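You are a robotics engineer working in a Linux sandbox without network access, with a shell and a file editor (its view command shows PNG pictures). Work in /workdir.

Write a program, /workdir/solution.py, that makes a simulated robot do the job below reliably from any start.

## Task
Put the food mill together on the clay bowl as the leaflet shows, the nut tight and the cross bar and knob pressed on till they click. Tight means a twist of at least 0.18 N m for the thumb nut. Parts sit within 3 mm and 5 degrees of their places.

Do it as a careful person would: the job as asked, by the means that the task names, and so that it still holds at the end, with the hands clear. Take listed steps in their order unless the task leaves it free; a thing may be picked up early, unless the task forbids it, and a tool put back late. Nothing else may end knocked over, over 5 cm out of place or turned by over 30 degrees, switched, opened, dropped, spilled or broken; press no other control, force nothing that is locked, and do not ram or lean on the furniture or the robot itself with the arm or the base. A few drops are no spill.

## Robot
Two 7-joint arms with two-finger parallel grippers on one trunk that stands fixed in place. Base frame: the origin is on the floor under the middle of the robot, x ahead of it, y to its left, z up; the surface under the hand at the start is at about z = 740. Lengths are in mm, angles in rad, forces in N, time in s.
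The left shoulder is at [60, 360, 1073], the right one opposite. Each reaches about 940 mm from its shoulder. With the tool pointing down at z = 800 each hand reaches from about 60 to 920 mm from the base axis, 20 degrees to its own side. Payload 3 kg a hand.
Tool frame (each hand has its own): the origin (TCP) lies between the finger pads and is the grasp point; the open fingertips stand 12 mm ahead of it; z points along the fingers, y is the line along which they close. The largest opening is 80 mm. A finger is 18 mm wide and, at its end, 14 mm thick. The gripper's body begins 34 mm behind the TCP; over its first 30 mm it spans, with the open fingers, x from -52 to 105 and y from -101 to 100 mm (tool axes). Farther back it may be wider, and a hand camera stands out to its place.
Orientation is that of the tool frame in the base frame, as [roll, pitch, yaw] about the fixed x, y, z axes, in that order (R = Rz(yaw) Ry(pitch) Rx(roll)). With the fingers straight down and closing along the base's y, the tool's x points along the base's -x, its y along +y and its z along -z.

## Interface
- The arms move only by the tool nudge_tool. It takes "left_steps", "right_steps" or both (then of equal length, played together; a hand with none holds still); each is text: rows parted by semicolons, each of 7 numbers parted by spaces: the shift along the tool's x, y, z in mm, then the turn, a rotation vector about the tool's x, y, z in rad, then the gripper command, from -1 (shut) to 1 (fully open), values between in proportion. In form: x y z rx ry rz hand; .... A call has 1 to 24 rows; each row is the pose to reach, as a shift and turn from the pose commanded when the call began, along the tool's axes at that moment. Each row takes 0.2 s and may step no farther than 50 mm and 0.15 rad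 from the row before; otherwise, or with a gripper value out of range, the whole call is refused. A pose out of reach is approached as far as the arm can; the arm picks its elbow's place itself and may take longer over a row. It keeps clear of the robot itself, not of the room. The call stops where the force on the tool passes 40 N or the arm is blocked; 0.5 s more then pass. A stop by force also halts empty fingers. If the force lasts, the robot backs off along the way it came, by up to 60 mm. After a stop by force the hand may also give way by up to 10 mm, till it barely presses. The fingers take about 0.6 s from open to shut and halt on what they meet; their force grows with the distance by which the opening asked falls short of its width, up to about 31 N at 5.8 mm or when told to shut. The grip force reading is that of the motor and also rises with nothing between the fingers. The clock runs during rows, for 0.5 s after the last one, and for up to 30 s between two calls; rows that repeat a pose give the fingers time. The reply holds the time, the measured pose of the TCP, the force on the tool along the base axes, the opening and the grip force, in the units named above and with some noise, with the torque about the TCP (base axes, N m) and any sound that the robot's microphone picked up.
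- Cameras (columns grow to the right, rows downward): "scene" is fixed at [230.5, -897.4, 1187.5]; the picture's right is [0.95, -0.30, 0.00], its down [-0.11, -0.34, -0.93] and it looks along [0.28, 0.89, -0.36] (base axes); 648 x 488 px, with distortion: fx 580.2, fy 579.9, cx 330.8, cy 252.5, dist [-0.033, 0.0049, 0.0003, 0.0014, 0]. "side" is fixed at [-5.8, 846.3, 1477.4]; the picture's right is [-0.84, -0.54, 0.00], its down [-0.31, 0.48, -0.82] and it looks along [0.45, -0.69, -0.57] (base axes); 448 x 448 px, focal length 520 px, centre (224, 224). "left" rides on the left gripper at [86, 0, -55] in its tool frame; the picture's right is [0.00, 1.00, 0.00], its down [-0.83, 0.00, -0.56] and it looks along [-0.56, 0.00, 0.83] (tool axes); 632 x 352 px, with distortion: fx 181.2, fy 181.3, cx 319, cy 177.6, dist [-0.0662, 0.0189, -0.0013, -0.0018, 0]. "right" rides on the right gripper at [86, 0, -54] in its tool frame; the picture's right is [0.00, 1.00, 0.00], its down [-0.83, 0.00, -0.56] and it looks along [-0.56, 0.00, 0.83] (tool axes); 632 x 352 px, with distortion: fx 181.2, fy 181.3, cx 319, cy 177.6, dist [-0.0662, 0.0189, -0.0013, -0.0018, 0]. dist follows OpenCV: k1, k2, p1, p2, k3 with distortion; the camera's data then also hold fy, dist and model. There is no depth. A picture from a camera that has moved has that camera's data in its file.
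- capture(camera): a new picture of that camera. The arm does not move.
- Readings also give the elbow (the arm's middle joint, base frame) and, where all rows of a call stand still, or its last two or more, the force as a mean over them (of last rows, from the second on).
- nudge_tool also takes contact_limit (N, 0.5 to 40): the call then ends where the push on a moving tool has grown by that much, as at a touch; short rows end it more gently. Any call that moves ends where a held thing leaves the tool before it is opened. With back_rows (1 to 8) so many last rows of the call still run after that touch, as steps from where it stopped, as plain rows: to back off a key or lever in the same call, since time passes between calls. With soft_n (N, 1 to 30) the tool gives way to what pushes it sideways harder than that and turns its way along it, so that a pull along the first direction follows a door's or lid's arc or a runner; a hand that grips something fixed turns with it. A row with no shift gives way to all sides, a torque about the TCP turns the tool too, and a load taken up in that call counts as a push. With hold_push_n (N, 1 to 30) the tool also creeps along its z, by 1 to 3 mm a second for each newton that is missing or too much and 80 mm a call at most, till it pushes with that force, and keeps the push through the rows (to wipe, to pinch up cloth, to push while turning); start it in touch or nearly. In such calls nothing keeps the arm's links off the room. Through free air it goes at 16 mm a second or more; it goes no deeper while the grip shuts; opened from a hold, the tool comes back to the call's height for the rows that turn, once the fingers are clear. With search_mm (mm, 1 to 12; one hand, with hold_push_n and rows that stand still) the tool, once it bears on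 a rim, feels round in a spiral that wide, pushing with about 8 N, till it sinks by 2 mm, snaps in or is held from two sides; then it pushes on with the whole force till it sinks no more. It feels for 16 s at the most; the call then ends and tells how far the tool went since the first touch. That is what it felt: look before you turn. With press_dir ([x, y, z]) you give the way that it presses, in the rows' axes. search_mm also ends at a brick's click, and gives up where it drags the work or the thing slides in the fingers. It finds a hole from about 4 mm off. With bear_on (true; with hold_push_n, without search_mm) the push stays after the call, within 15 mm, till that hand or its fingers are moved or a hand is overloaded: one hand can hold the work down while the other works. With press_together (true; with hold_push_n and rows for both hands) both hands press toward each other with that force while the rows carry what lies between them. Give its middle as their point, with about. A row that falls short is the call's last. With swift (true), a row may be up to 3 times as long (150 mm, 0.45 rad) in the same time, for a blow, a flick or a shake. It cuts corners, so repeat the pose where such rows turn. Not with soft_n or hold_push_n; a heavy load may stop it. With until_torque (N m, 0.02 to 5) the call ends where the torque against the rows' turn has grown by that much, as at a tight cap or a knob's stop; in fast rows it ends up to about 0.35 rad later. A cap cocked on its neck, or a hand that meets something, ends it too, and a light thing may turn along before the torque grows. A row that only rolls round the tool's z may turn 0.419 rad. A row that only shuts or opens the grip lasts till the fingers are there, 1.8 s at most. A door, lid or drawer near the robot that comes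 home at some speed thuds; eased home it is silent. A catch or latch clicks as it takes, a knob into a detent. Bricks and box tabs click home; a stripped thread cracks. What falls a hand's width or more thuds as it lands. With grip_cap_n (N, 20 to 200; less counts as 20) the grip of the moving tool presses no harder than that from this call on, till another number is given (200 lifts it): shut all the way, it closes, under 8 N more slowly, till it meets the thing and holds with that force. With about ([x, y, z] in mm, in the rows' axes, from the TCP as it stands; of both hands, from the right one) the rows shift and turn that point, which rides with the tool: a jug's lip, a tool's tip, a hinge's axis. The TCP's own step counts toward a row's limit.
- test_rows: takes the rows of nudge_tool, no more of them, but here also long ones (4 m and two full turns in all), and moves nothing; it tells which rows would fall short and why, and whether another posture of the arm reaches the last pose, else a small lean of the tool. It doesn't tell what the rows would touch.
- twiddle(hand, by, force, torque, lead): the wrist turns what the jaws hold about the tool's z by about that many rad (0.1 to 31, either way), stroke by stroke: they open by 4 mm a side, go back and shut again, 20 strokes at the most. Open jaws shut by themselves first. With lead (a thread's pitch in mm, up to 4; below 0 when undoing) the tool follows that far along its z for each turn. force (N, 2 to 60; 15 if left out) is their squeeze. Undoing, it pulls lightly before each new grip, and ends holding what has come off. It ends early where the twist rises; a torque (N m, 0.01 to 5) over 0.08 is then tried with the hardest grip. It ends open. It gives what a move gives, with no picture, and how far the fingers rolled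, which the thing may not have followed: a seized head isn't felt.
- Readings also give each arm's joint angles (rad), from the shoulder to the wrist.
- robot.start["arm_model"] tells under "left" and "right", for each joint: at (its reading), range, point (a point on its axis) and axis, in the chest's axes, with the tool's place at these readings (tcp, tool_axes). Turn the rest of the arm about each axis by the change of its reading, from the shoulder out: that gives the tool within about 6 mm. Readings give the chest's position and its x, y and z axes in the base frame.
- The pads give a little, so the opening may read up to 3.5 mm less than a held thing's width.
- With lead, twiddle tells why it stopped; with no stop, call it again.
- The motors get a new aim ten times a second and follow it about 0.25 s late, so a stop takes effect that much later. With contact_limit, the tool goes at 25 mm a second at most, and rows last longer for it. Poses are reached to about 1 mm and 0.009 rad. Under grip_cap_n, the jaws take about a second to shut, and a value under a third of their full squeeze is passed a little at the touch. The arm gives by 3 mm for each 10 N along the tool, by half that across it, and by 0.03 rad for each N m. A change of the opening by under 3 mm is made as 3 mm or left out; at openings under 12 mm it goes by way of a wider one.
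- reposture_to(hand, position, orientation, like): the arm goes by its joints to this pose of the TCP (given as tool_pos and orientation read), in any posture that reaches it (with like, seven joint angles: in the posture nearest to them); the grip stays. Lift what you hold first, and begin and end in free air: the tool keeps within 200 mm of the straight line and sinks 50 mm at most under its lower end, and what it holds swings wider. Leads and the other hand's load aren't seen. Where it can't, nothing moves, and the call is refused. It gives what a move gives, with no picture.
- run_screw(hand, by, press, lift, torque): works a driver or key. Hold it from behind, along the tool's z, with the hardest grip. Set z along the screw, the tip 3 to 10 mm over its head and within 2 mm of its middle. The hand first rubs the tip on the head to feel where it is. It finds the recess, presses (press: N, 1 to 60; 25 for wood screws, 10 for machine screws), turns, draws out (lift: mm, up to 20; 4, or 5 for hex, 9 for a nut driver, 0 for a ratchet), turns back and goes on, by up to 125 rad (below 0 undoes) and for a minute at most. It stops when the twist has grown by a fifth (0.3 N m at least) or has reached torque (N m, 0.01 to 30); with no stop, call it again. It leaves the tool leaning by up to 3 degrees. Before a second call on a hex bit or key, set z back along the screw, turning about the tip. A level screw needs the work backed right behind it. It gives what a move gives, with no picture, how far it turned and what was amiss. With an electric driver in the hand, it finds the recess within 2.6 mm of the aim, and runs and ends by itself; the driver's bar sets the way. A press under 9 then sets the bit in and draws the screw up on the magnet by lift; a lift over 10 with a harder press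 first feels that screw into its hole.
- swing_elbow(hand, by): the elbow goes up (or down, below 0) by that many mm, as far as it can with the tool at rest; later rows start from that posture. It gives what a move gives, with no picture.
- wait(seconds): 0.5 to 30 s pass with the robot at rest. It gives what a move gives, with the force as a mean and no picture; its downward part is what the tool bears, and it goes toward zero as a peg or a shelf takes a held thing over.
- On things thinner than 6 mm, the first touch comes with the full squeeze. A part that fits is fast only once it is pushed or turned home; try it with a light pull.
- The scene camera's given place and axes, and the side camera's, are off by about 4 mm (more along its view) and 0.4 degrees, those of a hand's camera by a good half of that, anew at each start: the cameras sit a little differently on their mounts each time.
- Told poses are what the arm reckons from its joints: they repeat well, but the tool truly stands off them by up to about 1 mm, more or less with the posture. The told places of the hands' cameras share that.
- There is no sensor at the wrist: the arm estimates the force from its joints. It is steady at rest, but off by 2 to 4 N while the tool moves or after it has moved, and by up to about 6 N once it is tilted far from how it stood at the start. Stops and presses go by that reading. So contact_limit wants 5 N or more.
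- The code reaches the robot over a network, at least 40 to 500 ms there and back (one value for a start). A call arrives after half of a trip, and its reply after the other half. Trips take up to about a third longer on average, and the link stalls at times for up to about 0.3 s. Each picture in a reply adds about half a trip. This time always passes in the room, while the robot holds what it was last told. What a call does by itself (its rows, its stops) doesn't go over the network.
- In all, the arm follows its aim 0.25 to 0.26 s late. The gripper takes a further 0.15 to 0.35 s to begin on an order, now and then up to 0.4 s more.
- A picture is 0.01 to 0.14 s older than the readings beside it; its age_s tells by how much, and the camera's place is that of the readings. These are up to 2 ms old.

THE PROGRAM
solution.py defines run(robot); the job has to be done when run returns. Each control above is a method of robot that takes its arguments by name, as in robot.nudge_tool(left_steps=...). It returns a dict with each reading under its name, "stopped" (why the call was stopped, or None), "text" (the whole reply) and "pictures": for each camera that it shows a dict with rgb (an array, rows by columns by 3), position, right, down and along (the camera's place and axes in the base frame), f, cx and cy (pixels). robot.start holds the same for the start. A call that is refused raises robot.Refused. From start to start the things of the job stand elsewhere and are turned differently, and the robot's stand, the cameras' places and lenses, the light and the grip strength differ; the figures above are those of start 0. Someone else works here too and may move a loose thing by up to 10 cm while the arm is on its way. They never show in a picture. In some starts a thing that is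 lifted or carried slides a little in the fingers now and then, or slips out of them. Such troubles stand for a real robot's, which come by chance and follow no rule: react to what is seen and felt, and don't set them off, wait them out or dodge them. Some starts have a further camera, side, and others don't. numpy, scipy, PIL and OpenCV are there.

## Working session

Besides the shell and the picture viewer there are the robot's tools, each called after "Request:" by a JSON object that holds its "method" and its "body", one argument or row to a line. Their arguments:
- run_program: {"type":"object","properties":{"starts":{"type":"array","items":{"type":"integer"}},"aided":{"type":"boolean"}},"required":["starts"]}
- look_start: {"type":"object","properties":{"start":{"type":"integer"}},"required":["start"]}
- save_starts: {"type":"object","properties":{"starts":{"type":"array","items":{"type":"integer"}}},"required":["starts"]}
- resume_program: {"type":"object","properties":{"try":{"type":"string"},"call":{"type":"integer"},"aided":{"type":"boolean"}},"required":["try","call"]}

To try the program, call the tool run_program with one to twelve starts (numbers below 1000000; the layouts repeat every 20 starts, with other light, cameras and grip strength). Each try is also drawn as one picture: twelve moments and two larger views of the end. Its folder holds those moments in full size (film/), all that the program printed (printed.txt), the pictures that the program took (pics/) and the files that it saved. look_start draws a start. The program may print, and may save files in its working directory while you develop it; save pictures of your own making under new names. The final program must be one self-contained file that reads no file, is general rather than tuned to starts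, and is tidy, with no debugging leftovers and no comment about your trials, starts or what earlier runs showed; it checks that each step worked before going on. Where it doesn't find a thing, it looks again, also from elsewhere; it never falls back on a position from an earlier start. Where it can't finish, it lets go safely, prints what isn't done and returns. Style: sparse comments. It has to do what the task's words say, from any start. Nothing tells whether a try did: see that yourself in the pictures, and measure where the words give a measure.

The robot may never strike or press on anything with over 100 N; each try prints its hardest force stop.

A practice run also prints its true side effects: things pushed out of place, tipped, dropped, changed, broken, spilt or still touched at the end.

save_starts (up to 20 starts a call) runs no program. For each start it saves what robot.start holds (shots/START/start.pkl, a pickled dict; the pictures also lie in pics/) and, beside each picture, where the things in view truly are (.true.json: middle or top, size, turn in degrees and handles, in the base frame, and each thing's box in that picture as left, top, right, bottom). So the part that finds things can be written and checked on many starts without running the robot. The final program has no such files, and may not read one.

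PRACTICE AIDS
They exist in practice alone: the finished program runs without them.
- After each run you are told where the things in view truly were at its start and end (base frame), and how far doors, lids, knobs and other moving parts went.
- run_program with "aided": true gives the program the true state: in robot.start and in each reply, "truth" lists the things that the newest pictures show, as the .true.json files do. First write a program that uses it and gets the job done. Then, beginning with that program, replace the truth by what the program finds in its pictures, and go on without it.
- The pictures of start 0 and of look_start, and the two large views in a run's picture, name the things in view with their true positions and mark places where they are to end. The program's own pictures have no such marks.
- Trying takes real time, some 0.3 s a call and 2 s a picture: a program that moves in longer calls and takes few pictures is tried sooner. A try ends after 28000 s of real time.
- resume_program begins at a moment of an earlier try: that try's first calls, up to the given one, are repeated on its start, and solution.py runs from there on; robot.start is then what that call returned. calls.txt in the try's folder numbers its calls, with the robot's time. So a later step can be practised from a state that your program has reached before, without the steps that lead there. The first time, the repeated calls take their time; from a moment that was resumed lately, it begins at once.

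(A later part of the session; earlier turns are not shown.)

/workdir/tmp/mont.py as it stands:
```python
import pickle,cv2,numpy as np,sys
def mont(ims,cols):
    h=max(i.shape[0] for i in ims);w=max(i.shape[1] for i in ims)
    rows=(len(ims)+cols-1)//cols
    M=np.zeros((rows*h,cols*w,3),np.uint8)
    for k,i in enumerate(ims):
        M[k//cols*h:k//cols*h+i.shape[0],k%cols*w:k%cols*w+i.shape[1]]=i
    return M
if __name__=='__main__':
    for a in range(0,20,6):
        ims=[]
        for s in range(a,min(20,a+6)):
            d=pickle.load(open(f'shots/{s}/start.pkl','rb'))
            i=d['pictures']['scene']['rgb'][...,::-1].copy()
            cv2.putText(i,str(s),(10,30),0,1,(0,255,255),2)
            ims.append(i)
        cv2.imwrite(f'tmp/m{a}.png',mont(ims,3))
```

View /workdir/tmp/a.png

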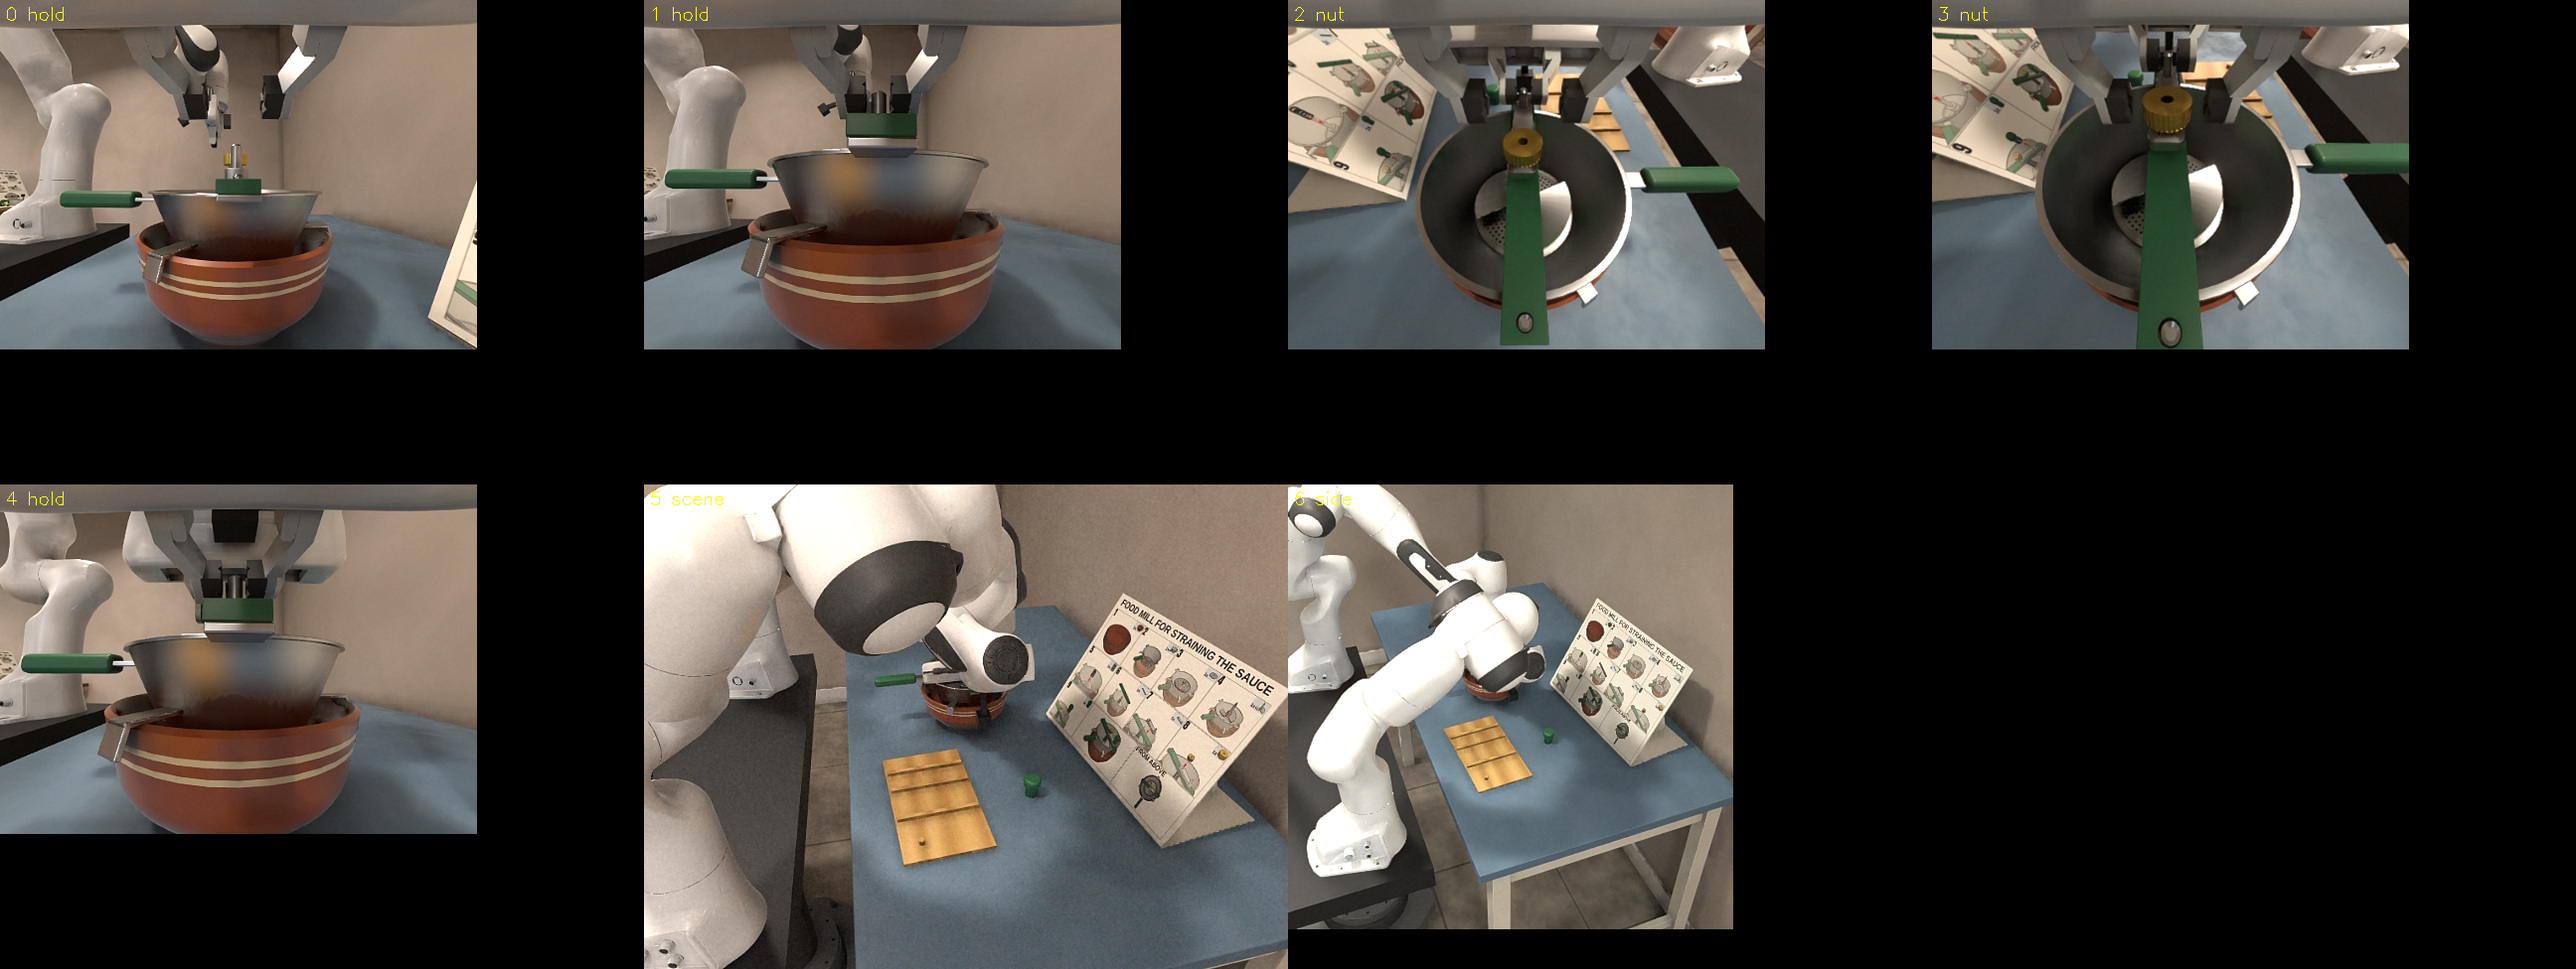

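```bash
cd /workdir && ls -la . src dev tmp runs && cat src/a_geom.py
```

```text
.:
total 48
drwxr-xr-x  9 agent agent 4096 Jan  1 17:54 .
drwxr-xr-x 22 root  root  4096 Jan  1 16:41 ..
drwxr-xr-x  2 agent agent 4096 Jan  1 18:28 dev
drwxr-xr-x  2 agent agent 4096 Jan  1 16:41 pics
drwxr-xr-x 12 agent agent 4096 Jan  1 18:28 runs
drwxr-xr-x 22 agent agent 4096 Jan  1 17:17 shots
-rw-r--r--  1 agent agent 4875 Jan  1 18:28 solution.py
drwxr-xr-x  2 agent agent 4096 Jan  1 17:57 src
drwxr-xr-x  3 agent agent 4096 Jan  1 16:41 start0
drwxr-xr-x  2 agent agent 4096 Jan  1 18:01 tmp

dev:
total 56
drwxr-xr-x 2 agent agent 4096 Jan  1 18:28 .
drwxr-xr-x 9 agent agent 4096 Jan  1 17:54 ..
-rw-r--r-- 1 agent agent 3832 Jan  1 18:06 base0.py
-rw-r--r-- 1 agent agent 5183 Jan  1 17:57 dims.py
-rw-r--r-- 1 agent agent  434 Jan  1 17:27 e1.py
-rw-r--r-- 1 agent agent 1490 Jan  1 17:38 e2.py
-rw-r--r-- 1 agent agent 1403 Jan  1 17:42 e3.py
-rw-r--r-- 1 agent agent 1433 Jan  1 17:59 e4.py
-rw-r--r-- 1 agent agent 1531 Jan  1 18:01 e5.py
-rw-r--r-- 1 agent agent 1297 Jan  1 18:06 e6.py
-rw-r--r-- 1 agent agent  479 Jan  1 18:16 e7.py
-rw-r--r-- 1 agent agent 1043 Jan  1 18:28 e8.py
-rw-r--r-- 1 agent agent 2378 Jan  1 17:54 vis0.py

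runs:
total 48
drwxr-xr-x 12 agent agent 4096 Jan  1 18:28 .
drwxr-xr-x  9 agent agent 4096 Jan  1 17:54 ..
drwxr-xr-x  3 agent agent 4096 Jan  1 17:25 002_start9
drwxr-xr-x  4 agent agent 4096 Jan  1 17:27 003_start0
drwxr-xr-x  4 agent agent 4096 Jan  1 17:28 004_start0
drwxr-xr-x  4 agent agent 4096 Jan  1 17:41 005_start11
drwxr-xr-x  4 agent agent 4096 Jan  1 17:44 006_start11
drwxr-xr-x  4 agent agent 4096 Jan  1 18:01 007_start11
drwxr-xr-x  4 agent agent 4096 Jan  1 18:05 008_start11
drwxr-xr-x  4 agent agent 4096 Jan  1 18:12 009_start11
drwxr-xr-x  4 agent agent 4096 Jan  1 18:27 010_start11
drwxr-xr-x  4 agent agent 4096 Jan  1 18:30 011_start11

src:
total 20
drwxr-xr-x 2 agent agent 4096 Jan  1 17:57 .
drwxr-xr-x 9 agent agent 4096 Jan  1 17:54 ..
-rw-r--r-- 1 agent agent 2176 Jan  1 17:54 a_geom.py
-rw-r--r-- 1 agent agent 4762 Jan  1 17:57 b_shape.py

tmp:
total 11640
drwxr-xr-x 2 agent agent    4096 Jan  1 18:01 .
drwxr-xr-x 9 agent agent    4096 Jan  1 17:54 ..
-rw-r--r-- 1 agent agent 1973284 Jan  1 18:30 a.png
-rw-r--r-- 1 agent agent    2098 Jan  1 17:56 a.py
-rw-r--r-- 1 agent agent    1592 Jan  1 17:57 cal.py
-rw-r--r-- 1 agent agent    1880 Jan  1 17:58 cal2.py
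-rw-r--r-- 1 agent agent     457 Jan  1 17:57 fix11.pkl
-rw-r--r-- 1 agent agent 2656990 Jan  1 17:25 m0.png
-rw-r--r-- 1 agent agent 3535412 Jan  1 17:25 m12.png
-rw-r--r-- 1 agent agent  924184 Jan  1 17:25 m18.png
-rw-r--r-- 1 agent agent 2779266 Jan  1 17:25 m6.png
-rw-r--r-- 1 agent agent     677 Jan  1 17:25 mont.py
-rw-r--r-- 1 agent agent    2098 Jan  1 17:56 ortho.py
-rw-r--r-- 1 agent agent    1574 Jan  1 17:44 show.py
-rw-r--r-- 1 agent agent     672 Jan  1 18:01 v.py
"""Assembles the food mill on the clay bowl. Lengths in mm, angles in rad, forces in N."""
import itertools
import math

import cv2
import numpy as np
from scipy import ndimage
from scipy.spatial.transform import Rotation

UP = np.array([0.0, 0.0, 1.0])
TABLE = 740.0


# ---------------------------------------------------------------- geometry

def vec(*values):
    return np.array(values, float)


def unit(v):
    return v / np.maximum(np.linalg.norm(v, axis=-1, keepdims=True), 1e-9)


def norm(v):
    return float(np.linalg.norm(v))


def wrap(angle, period=2 * math.pi):
    return (angle + period / 2) % period - period / 2


def heading(v):
    return math.atan2(v[1], v[0])


def level(angle):
    return vec(math.cos(angle), math.sin(angle), 0)


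def turn(rotvec):
    return cv2.Rodrigues(np.asarray(rotvec, float))[0]


def rotvec(matrix):
    return Rotation.from_matrix(matrix).as_rotvec()


class Pose:
    def __init__(self, p=(0, 0, 0), R=np.eye(3)):
        self.p, self.R = np.array(p, float), np.array(R, float)

    def __matmul__(self, other):
        return Pose(self(other.p), self.R @ other.R)

    def __call__(self, points):
        return np.asarray(points, float) @ self.R.T + self.p

    @property
    def inv(self):
        return Pose(-self.R.T @ self.p, self.R.T)

    @property
    def yaw(self):
        return math.atan2(self.R[1, 0] - self.R[0, 1], self.R[0, 0] + self.R[1, 1])

    @property
    def tilt(self):
        return math.acos(np.clip(self.R[2, 2], -1, 1))

    def moved(self, shift=(0, 0, 0), spin=(0, 0, 0)):
        return Pose(self.p + shift, turn(spin) @ self.R)

    def raised(self, dz):
        return self.moved(dz * UP)

    def at_height(self, z):
        return self.raised(z - self.p[2])

    def apart(self, other):
        return norm(self.p - other.p), norm(rotvec(self.R @ other.R.T))


def upright(p, yaw=0.0):
    return Pose(p, turn(yaw * UP))


def hand_pose(p, yaw, pitch=0.0, roll=0.0):
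    """Fingers down, the camera looking along yaw; pitch swings the fingers on that way, roll to its left."""
    return Pose(p, turn(yaw * UP) @ turn([0, -pitch, 0]) @ turn([roll, 0, 0]) @ np.diag([-1.0, 1, -1]))
```

```bash
cd /workdir && cat src/b_shape.py && cat dev/base0.py && cat dev/e8.py
```

```text
# ---------------------------------------------------------------- edge models

class Shape:
    """The edges of a part in its own frame: z up its axis, the origin in its underside."""

    def __init__(self):
        self.points, self.tangents, self.facing = np.zeros((3, 0, 3))
        self.bands = np.zeros((0, 5))
        self.discs = np.zeros((0, 4))
        self.plates = []
        self.wells = []

    def curve(self, points, tangents, facing=None):
        facing = np.zeros_like(points) if facing is None else facing
        self.points = np.vstack([self.points, points])
        self.tangents = np.vstack([self.tangents, unit(tangents)])
        self.facing = np.vstack([self.facing, facing])
        return self

    def line(self, a, b, facing=(0, 0, 0), step=1.5):
        a, b = vec(*a), vec(*b)
        n = max(1, round((norm(b - a) - 1) / step))
        share = (np.arange(n)[:, None] + 1) / (n + 1)
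        return self.curve(a + share * (b - a), np.tile(b - a, (n, 1)), np.tile(facing, (n, 1)))

    def ring(self, r, z, at=(0, 0), outward=0.0, span=(0, 2 * math.pi), rise=0.0):
        n = max(4, int(np.clip(4 * round(r), 20, 140) * (span[1] - span[0]) / 2 / math.pi))
        share = (np.arange(n) + 0.5) / n
        a = span[0] + share * (span[1] - span[0])
        radial = np.c_[np.cos(a), np.sin(a), np.zeros(n)]
        along = np.cross(UP, radial) * r * (span[1] - span[0]) + rise * UP
        return self.curve(vec(*at, z) + r * radial + np.outer(share * rise, UP), along, outward * radial)

    def lathe(self, profile, at=(0, 0), solid=True, step=1.5):
        for (r0, z0), (r1, z1) in zip(profile, profile[1:]):
            if z1 > z0:
                n = max(1, round((z1 - z0) / step))
                share = (np.arange(n) + 0.5) / n
                rows = np.c_[np.tile(at, (n, 1)), r0 + share * (r1 - r0), z0 + share * (z1 - z0)]
                self.bands = np.vstack([self.bands, np.c_[rows, np.full(n, (r1 - r0) / (z1 - z0))]])
                if solid:
                    self.discs = np.vstack([self.discs, rows, [*at, r1, z1]])
        return self

    def outline(self, corners, z, step=1.5):
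        for a, b in zip(corners, corners[1:] + corners[:1]):
            self.line((*a, z), (*b, z), step=step)
        return self

    def plate(self, corners, z0, z1, step=1.5):
        """A convex plate; its corners run anticlockwise."""
        self.outline(corners, z1, step)
        for a, b in zip(corners, corners[1:] + corners[:1]):
            self.line((*a, z0), (*b, z0), unit(vec(b[1] - a[1], a[0] - b[0], 0)), step)
        self.plates.append((np.array(corners, float), z1))
        return self

    def hides(self, points, eye):
        rays = eye - points
        rise = np.where(np.abs(rays[:, 2]) < 1e-3, 1e-3, rays[:, 2])

        def crossing(z):
            share = (z - points[:, 2, None]) / rise[:, None]
            between = (share * np.abs(rise[:, None]) > 0.4) & (share < 1)
            return points[:, None, :2] + share[..., None] * rays[:, None, :2], between

        xy, between = crossing(self.discs[:, 3])
        hidden = (between & (((xy - self.discs[:, :2]) ** 2).sum(2) < (self.discs[:, 2] - 0.25) ** 2)).any(1)
        for corners, z in self.plates:
            xy, between = crossing(z)
            side, off = unit(np.roll(corners, -1, 0) - corners), xy - corners
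            hidden |= between[:, 0] & (side[:, 0] * off[..., 1] - side[:, 1] * off[..., 0] > -0.3).all(1)
        for r_in, r_out, z in self.wells:
            xy, between = crossing(z)
            inside = np.hypot(points[:, 0], points[:, 1]) < r_in
            reach = np.linalg.norm(xy[:, 0], axis=1)
            hidden |= between[:, 0] & np.where(inside, reach > r_in - 1, reach < r_out + 1)
        return hidden

    def edges(self, eye):
        """Points and tangents of all edges as seen from the eye, and which of them show."""
        at, r, z, slope = self.bands[:, :2], *self.bands[:, 2:].T
        to_eye = eye[:2] - at
        cosine = (r + slope * (eye[2] - z)) / np.maximum(np.linalg.norm(to_eye, axis=1), 1e-6)
        points, tangents = [self.points], [self.tangents]
        shown = [((eye - self.points) * self.facing).sum(1) >= 0]
        for side in (-1, 1):
            a = np.arctan2(to_eye[:, 1], to_eye[:, 0]) + side * np.arccos(np.clip(cosine, -1, 1))
            points.append(np.c_[at[:, 0] + r * np.cos(a), at[:, 1] + r * np.sin(a), z])
            tangents.append(unit(np.cross(np.c_[np.cos(a), np.sin(a), -slope], eye - points[-1])))
            shown.append(np.abs(cosine) < 0.98)
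        points = np.vstack(points)
        return points, np.vstack(tangents), np.hstack(shown) & ~self.hides(points, eye)


def box(x0, x1, y0, y1):
    return [(x0, y0), (x1, y0), (x1, y1), (x0, y1)]
import numpy as np, cv2, pickle, math
from scipy.spatial.transform import Rotation as Rot
np.set_printoptions(precision=2, suppress=True, linewidth=200)
DOWN = np.array([[-1.,0,0],[0,1,0],[0,0,-1]])
def Rz(a): return Rot.from_rotvec([0,0,a]).as_matrix()
def Ry(a): return Rot.from_rotvec([0,a,0]).as_matrix()
def Rx(a): return Rot.from_rotvec([a,0,0]).as_matrix()
def down(yaw, pitch=0, roll=0): return Rz(yaw) @ Ry(-pitch) @ Rx(roll) @ DOWN
def lv(a): return np.array([np.cos(a),np.sin(a),0])
UP=np.array([0,0,1.])
def G(w): return w/40-1
rad=np.radians
def extra(r): return [l[:330] for l in r['text'].split('\n') if not l.startswith(('left_','right_','chest','time_s','left joints','right joints'))]
class Arm:
    def __init__(s, robot, name, log):
        s.r=robot; s.n=name; s.log=log; s.take(robot.start if name+"_tool_pos" in robot.start else robot.wait(seconds=.5)); s.cp, s.cR = s.p.copy(), s.R.copy(); s.g=s.gap/40-1
    def take(s, r):
        n=s.n; s.last=r
        s.p=np.array(r[n+'_tool_pos'],float); s.R=Rot.from_euler('xyz', r[n+'_orientation']).as_matrix()
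        s.F=np.array(r[n+'_force']); s.T=np.array(r[n+'_ft_torque']); s.gap=r[n+'_finger_gap']; s.q=np.array(r[n+'_joint angles'])
    def rows(s, poses):
        out=[]
        for p,R,g in poses:
            d=s.cR.T@(p-s.cp); w=Rot.from_matrix(s.cR.T@R).as_rotvec()
            out.append(' '.join('%.4f'%v for v in (*d,*w,g)))
        return '; '.join(out)
    def go(s, p=None, R=None, g=None, step=45, turn=0.14, hold=0, verbose=True, **kw):
        p=s.cp if p is None else np.array(p,float); R=s.cR if R is None else R; g=s.g if g is None else g
        w=Rot.from_matrix(s.cR.T@R).as_rotvec()
        n=max(1,int(np.ceil(max(np.linalg.norm(p-s.cp)/step, np.linalg.norm(w)/turn))))
        poses=[(s.cp+(p-s.cp)*k/n, s.cR@Rot.from_rotvec(w*k/n).as_matrix(), g) for k in range(1,n+1)]
        poses+=[poses[-1]]*hold
        s.g=g
        while poses:
            part,poses=poses[:24],poses[24:]
            r=s.r.nudge_tool(**{s.n+'_steps':s.rows(part)}, **kw)
            s.take(r); s.cp,s.cR=part[-1][0].copy(),part[-1][1].copy()
            if verbose: print(s.n,'t',r['time_s'],'at',s.p,'err',s.p-s.cp,'rerr',Rot.from_matrix(s.R@s.cR.T).as_rotvec()*1000,'F',s.F,'T',s.T,'gap',s.gap,'gf',r[s.n+'_grasp_force'],extra(r))
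            if r['stopped'] or 'hold_push_n' in kw or 'soft_n' in kw or np.linalg.norm(s.p-s.cp)>4 or Rot.from_matrix(s.R@s.cR.T).magnitude()>0.03:
                if not verbose: print('SHORT',s.p-s.cp,r['stopped'],extra(r))
                s.cp,s.cR=s.p.copy(),s.R.copy(); break
        return r
    def snap(s, tag, cam=None):
        r=s.r.capture(camera=cam or s.n)
        pic=r['pictures'][cam or s.n]
        s.log.append(dict(tag=tag,cam=cam or s.n,pic=pic,p=s.p.copy(),R=s.R.copy(),gap=s.gap,q=s.q,truth=r.get('truth')))
        return pic
    def cam_to(s, target, dist, R):
        # camera looks at target from dist
        along=R@np.array([-0.5616,0,0.8274]); return np.array(target,float)-along*dist-R@np.array([86,0,-55.])

    def q_(s,*a,**k): return s.go(*a,verbose=False,**k)
    def trim(s,p):
        p=np.array(p,float)
        s.q_(p,step=15,hold=1)
        for i in range(2):
            e=p-s.p
            if np.linalg.norm(e)<0.25: break
            s.q_(s.cp+e,hold=1)
    def show(s,r,tag=''):
        s.take(r); print(tag,s.n,'t',r['time_s'],s.p,'yaw %.1f'%np.degrees(np.arctan2(-s.R[1,0],-s.R[0,0])),'F',s.F,'T',s.T,'gap',s.gap,r['stopped'],extra(r))
    def sync(s): s.cp,s.cR=s.p.copy(),s.R.copy()
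    def truth(s,*names):
        r=s.r.capture(camera='scene'); r2=s.r.capture(camera='side')
        T={t['name']:t for t in r.get('truth',[])+r2.get('truth',[])}
        for n in names:
            if n in T: print('   TRUE',n,T[n]['centre'],T[n]['yaw'],T[n]['tilt'],T[n]['foot_top_z'])
def run(robot):
    log=[]
    L=Arm(robot,'left',log); R=Arm(robot,'right',log); print(R.p); R.g=-1
    B=np.array([509.7,86.4,740])
    try:
        R.go(g=G(45),hold=2); R.q_(B+240*UP); cy=rad(-91)
        Rm=down(cy+np.pi,rad(60)); T=B+72*lv(cy)+154*UP
        R.q_(T+60*UP-Rm[:,2]*60,Rm,G(30)); R.trim(T-Rm[:,2]*40); R.snap('hold'); R.trim(T); R.go(g=G(13),hold=2); R.snap('hold'); print(R.q)
        N=B+(145+17)*UP
        for y in (-90,-120,-135,-60,-45,-30,90,60,45):
            r=robot.test_rows(left_steps=L.rows([(N+90*UP,down(rad(y)),0),(N,down(rad(y)),0),(N-8*UP,down(rad(y)),0)])); print(y,{k:v for k,v in r.items() if k!='text'} if y==-90 else r['text'])
        L.q_(N+90*UP,down(rad(-90)),G(40)); L.trim(N+30*UP); L.snap('nut'); L.trim(N); L.snap('nut'); R.snap('hold'); L.snap('scene','scene'); L.snap('side','side')
        for y in (-110,-120,-130,-140,-70,-60,-50,-40):
            r=robot.test_rows(left_steps=L.rows([(N,down(rad(y)),0)])); print(y,r['text'])
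    finally:
        pickle.dump(log,open('log.pkl','wb'))
```

```bash
cd /workdir && cat dev/vis0.py && cat dev/dims.py && cat tmp/v.py
```

```text
import sys,pickle
exec(open('/workdir/src/a_geom.py').read())
np.set_printoptions(precision=2,suppress=True,linewidth=200)
MOUNT=Pose([85.65,0,-54.55],Rotation.from_euler('xyz',[-34.22,0,90],degrees=True).as_matrix())
class Cam:
    def __init__(s): s.fix=Pose(); s.bias=np.zeros(3)
class View:
    def __init__(s,pic,cam):
        s.cam=cam; s.rgb=pic['rgb']; s.pic=pic
        s.told=Pose(pic['position']-cam.bias,Rotation.from_matrix(np.array([pic['right'],pic['down'],pic['along']]).T).as_matrix())
        s.K=vec(pic['f'],pic.get('fy',pic['f']),pic['cx'],pic['cy']); s.dist=pic.get('dist',np.zeros(5))
        im=cv2.GaussianBlur(s.rgb.astype(np.float32),(0,0),0.7)
        s.gx=cv2.Scharr(im,-1,1,0)/32; s.gy=cv2.Scharr(im,-1,0,1)/32
    @property
    def pose(s): return s.told@s.cam.fix
    def px(s,Q):
        z=np.maximum(Q[...,2],1); x=Q[...,0]/z;y=Q[...,1]/z
        k1,k2,p1,p2,_=s.dist; r2=x*x+y*y; f=1+k1*r2+k2*r2*r2
        return np.stack([s.K[2]+s.K[0]*(x*f+2*p1*x*y+p2*(r2+2*x*x)),s.K[3]+s.K[1]*(y*f+p1*(r2+2*y*y)+2*p2*x*y)],-1)
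    def project(s,P): return s.px(s.pose.inv(P))
    def search(s,uv,n,reach):
        d=np.arange(-reach-.5,reach+.51,.5)
        g=(uv[:,None]+d[None,:,None]*n[:,None]).astype(np.float32)
        gx=cv2.remap(s.gx,g,None,cv2.INTER_CUBIC);gy=cv2.remap(s.gy,g,None,cv2.INTER_CUBIC)
        a=np.linalg.norm(gx*n[:,0,None,None]+gy*n[:,1,None,None],axis=2); b=np.linalg.norm(gx*n[:,1,None,None]-gy*n[:,0,None,None],axis=2)
        pk=(a[:,1:-1]>=a[:,:-2])&(a[:,1:-1]>a[:,2:])
        sc=np.where(pk,np.sqrt(np.maximum(a-1.5*b,0))[:,1:-1]*np.exp(-(d[1:-1]/reach)**2),0)
        k=sc.argmax(1)+1; i=np.arange(len(k))
        off=d[k]+.25*(a[i,k-1]-a[i,k+1])/np.minimum(a[i,k-1]-2*a[i,k]+a[i,k+1],-1e-6)
        st=np.where(sc.max(1)>0,a[i,k]-1.5*b[i,k],0)
        return off,np.clip((st-1.5)/6,0,1)
def ring(r,z,at=(0,0),n=None,a0=0,a1=2*np.pi):
    n=n or int(np.clip(r*3,16,120)); a=a0+(a1-a0)*(np.arange(n)+.5)/n
    return np.c_[at[0]+r*np.cos(a),at[1]+r*np.sin(a),np.full(n,z)],np.c_[-np.sin(a),np.cos(a),np.zeros(n)]
def rect_top(v,z,c,half,s,pose=Pose()):
    a,b=np.meshgrid(np.arange(-half[0],half[0],1/s),np.arange(half[1],-half[1],-1/s))
    P=pose(np.stack([a+c[0],b+c[1],np.full(a.shape,z)],-1))
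    uv=v.project(P).astype(np.float32)
    return cv2.remap(np.ascontiguousarray(v.rgb[...,::-1]),uv,None,cv2.INTER_CUBIC)
import sys,pickle
exec(open('/workdir/src/a_geom.py').read()); exec(open('/workdir/src/b_shape.py').read())
src=open('/workdir/dev/vis0.py').read(); exec(src[src.index('np.set_print'):src.index('def ring')]); exec(src[src.index('def rect_top'):])
from scipy.optimize import least_squares
def hopper(ro=86.8,ri=82.6,zr=69.5,rl=48,zl=3,ex=103,ey=11.4,px=95,pr=3.5,pz=81,hw=12,h0=-99,h1=-190,hz=66):
    s=Shape().ring(ro,zr,span=(.16,np.pi-.16)).ring(ro,zr,span=(np.pi+.16,2*np.pi-.16)).ring(ri,zr).ring(rl,zl)
    for k in (-1,1):
        s.line((k*87,ey,zr),(k*ex,ey,zr)).line((k*87,-ey,zr),(k*ex,-ey,zr)).line((k*ex,-ey,zr),(k*ex,ey,zr))
        s.lathe([(pr,70),(pr,79)],(k*px,0))
        s.line((k*hw,-108,hz),(k*hw,-180,hz),step=3)
    s.wells.append((82.6,86.8,69.5)); return s
def sieve(r=54,z=2.5,pr=6,pz=19,tr=4,tz=21): return Shape().ring(r,z).lathe([(pr,3),(pr,18)]).ring(pr,pz).ring(tr,tz)
def nut(r=12.7,h=3.15): return Shape().ring(r,15).ring(h,15).lathe([(r,0),(r,15)]).ring(r,0)
def bar(L=104,w=12,hx=95,hr=3.9,cr=6.6): return Shape().plate(box(-L,L,-w,w),0,8,3).ring(hr,8,(hx,0)).ring(hr,8,(-hx,0)).ring(cr,8)
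def crank(t=8,sq=4.6,px=70,pr=4,w0=10.6,w1=8,e0=-11,e1=79,pz=24,tr=2.5):
    s=Shape().outline(box(-sq,sq,-sq,sq),t).lathe([(pr,8),(pr,24)],(px,0)).ring(pr,pz,(px,0)).ring(tr,26,(px,0))
    for k in (-1,1): s.line((-5,k*w0,t),(73,k*w1,t)).line((-5,k*w0,0),(73,k*w1,0),(0,k,0))
    return s.line((e0,-5,t),(e0,5,t)).line((e1,-3,t),(e1,3,t))
def paddle(hr=13,hz=26,sr=6,sz=74,sq=4.2,qz=81,tr=3,br=50,a0=0.,a1=1.9,z0=3,z1=20,tz=92,tt=2.3):
    s=Shape().lathe([(hr,12),(hr,26)]).ring(hr,hz).lathe([(sr,26),(sr,74)]).ring(sr,sz).outline(box(-sq,sq,-sq,sq),qz).lathe([(tr,81),(tr,91)]).ring(tt,tz)
    for k in (0,np.pi):
        s.ring(br,z0,span=(k+a0,k+a1),rise=z1-z0)
        for a,z in ((a0,z0),(a1,z1)): s.line(level(a+k)*15+z*UP,level(a+k)*49+z*UP)
    return s
def knob(r0=12,r1=16,za=18.5,zb=24.5,zc=32,r2=14.8,r3=12.3): return Shape().lathe([(r0,0),(r0,za),(r1,zb),(r1,zc),(r2,36),(r3,38)],step=2).ring(r0,0).ring(r1,zb).ring(r1,zc).ring(r2,36).ring(r3,38)
class Obj:
    def __init__(s,f,pose,views,free,dims):
        import inspect
        s.f=f;s.pose=pose;s.views=views;s.free=free;s.dims=dims
        s.d={k:p.default for k,p in inspect.signature(f).parameters.items()}
def solve(objs,cams,reaches,prior=(2,.004),log=True):
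    for reach in reaches:
        n0=6*len(cams); N=n0+sum(len(o.free)+len(o.dims) for o in objs.values()); H=np.zeros((N,N)); g=np.zeros(N); i0=n0; allr=[]
        for o in objs.values():
            sh=o.f(**o.d); alts=[o.f(**{**o.d,k:o.d[k]+1e-4}) for k in o.dims]; rs=[]
            for v in o.views:
                eye=o.pose.inv(v.pose.p); P,T,ok=sh.edges(eye)
                W=o.pose(P); uv=v.project(W); t=unit(v.project(o.pose(P+T*.1))-uv); n=np.c_[t[:,1],-t[:,0]]
                h,w_=v.rgb.shape[:2]
                ok&=(uv[:,0]>6)&(uv[:,0]<w_-6)&(uv[:,1]>6)&((uv[:,1]<222)|((uv[:,1]<300)&(abs(uv[:,0]-319)<55)))
                if ok.sum()<5: continue
                off,w=v.search(uv[ok],n[ok],reach); w=w/(1+(off/(reach/4))**2)
                d=lambda u,e:((u-uv)*n).sum(1)[ok]/e
                J=np.zeros((ok.sum(),N)); ci=list(cams.values()).index(v.cam); Q=v.pose.inv(W)
                for k in range(3):
                    e=np.eye(3)[k]
                    J[:,6*ci+k]=d(v.px(Q-e*1e-3),1e-3); J[:,6*ci+3+k]=d(v.px(Q-np.cross(e,Q)*1e-5),1e-5)
                for j,k in enumerate(o.free):
                    e=np.eye(3)[k%3]; J[:,i0+j]=d(v.project(W+(e if k<3 else np.cross(e,W-o.pose.p))*1e-5),1e-5)
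                for j,a in enumerate(alts):
                    P2=a.edges(eye)[0]
                    if len(P2)==len(P): J[:,i0+len(o.free)+j]=d(v.project(o.pose(P2)),1e-4)
                H+=J.T@(J*w[:,None]); g+=J.T@(off*w); rs+=list(off[w>.1])
            o.rms=np.median(np.abs(rs)) if rs else 9
            i0+=len(o.free)+len(o.dims)
        H+=np.eye(N)*.3
        for ci,c in enumerate(cams.values()):
            x=np.r_[c.fix.p,rotvec(c.fix.R)]; Wt=np.repeat(1/np.square(prior),3)*3
            H[6*ci:6*ci+6,6*ci:6*ci+6]+=np.diag(Wt); g[6*ci:6*ci+6]-=Wt*x
        x=np.linalg.solve(H,g); i0=n0
        for ci,c in enumerate(cams.values()): c.fix=c.fix@Pose(x[6*ci:6*ci+3],turn(x[6*ci+3:6*ci+6]))
        for o in objs.values():
            e=np.zeros(6); e[o.free]=x[i0:i0+len(o.free)]; o.pose=o.pose.moved(e[:3],e[3:]); i0+=len(o.free)
            for k in o.dims: o.d[k]+=x[i0]; i0+=1
    if log:
        for n,c in cams.items(): print(n,c.fix.p,rotvec(c.fix.R)*1000)
        for n,o in objs.items(): print(n,o.pose.p,round(np.degrees(o.pose.yaw),2),'res %.2f'%o.rms,{k:round(float(o.d[k]),2) for k in o.dims})
def overlay(v,sh,pose,half,s,c=(0,0,0)):
    u,w=v.project(pose(c)); n=int(2*half*s)
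    M=np.array([[-1/s,0,u+half],[0,-1/s,w+half]])
    im=cv2.warpAffine(np.ascontiguousarray(v.rgb[...,::-1]),M,(n,n),flags=cv2.INTER_CUBIC|cv2.WARP_INVERSE_MAP)
    im=np.clip(im*1.25,0,255).astype(np.uint8)
    P,T,ok=sh.edges(pose.inv(v.pose.p))
    for a,b in v.project(pose(P[ok])): cv2.circle(im,(int(round((u+half-a)*s)),int(round((w+half-b)*s))),1,(0,0,255),-1)
    return im
import sys; sys.path.insert(0,'tmp')
from mont import *
L=pickle.load(open('runs/%s/log.pkl'%sys.argv[1],'rb'))
idx=[int(a) for a in sys.argv[2].split(',')] if len(sys.argv)>2 and sys.argv[2]!='all' else range(len(L))
zoom=len(sys.argv)>3
ims=[]
for i in idx:
    e=L[i]; im=e['pic']['rgb'][...,::-1]
    if im.shape[0]==352:
        im=im[::-1,::-1]
        im=cv2.resize(np.ascontiguousarray(im[60:240,193:433]),None,fx=2,fy=2,interpolation=cv2.INTER_CUBIC) if zoom else im[:,76:556]
    im=np.clip(np.ascontiguousarray(im)*1.25,0,255).astype(np.uint8); cv2.putText(im,'%d %s'%(i,e['tag']),(5,20),0,.6,(0,255,255),1); ims.append(im)
cv2.imwrite('tmp/a.png',mont(ims,4))
```

```bash
cd /workdir && tail -30 runs/011_start11/calls.txt | cut -c1-220; cat runs/011_start11/printed.txt | cut -c1-400 | tail -30
```

```text
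188 310.6 s nudge_tool
189 312.6 s nudge_tool
190 313.2 s capture
191 313.8 s test_rows
192 314.3 s test_rows
193 314.8 s test_rows
194 315.3 s test_rows
195 315.7 s test_rows
196 316.2 s test_rows
197 316.7 s test_rows
198 317.1 s test_rows
199 317.6 s test_rows
200 321.0 s nudge_tool
201 323.0 s nudge_tool
202 324.4 s nudge_tool
203 325.8 s nudge_tool
204 326.4 s capture
205 328.4 s nudge_tool
206 328.9 s capture
207 329.6 s capture
208 330.2 s capture
209 330.9 s capture
210 331.6 s test_rows
211 332.1 s test_rows
212 332.6 s test_rows
213 333.1 s test_rows
214 333.7 s test_rows
215 334.2 s test_rows
216 334.7 s test_rows
217 335.1 s test_rows
[509.9  86.4 899.4]
right t 296.2 at [509.9  86.4 899.3] err [ 0.   0.  -0.1] rerr [0. 0. 0.] F [-1.1  0.7  0.4] T [-0.01 -0.1  -0.04] gap 45.2 gf 0.0 []
right t 312.6 at [509.1  14.9 894. ] err [ 0.07  0.17 -0.4 ] rerr [ 3.76 -2.85 -1.6 ] F [1.6 1.5 1.7] T [-0.05 -0.02 -0.04] gap 13.2 gf 0.1 []
[-0.56  0.8   1.2   2.25  1.28  0.24 -2.46]
-90 {'stopped': None, 'every row is in reach': '', 'truth': [{'name': 'clay bowl', 'centre': [509.0, 87.0, 781.0], 'size': [190.0, 190.0, 81.0], 'yaw': -96.0, 'tilt': 0, 'foot_top_z': [740.0, 821.0]}, {'name': 'mill hopper', 'centre': [468.0, 86.0, 832.0], 'size': [208.0, 295.0, 81.0], 'yaw': -90.0, 'tilt': 0, 'foot_top_z': [791.0, 872.0]}, {'name': 'sieve disc', 'centre': [510.0, 86.0, 805.0], 's
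-120 every row is in reach
-135 every row is in reach
-60 every row is in reach
-45 every row is in reach
-30 every row is in reach
90 every row is in reach
60 every row is in reach
45 every row is in reach
-110 every row is in reach
-120 every row is in reach
-130 every row is in reach
-140 every row is in reach
-70 every row is in reach
-60 every row is in reach
-50 every row is in reach
-40 every row is in reach
```

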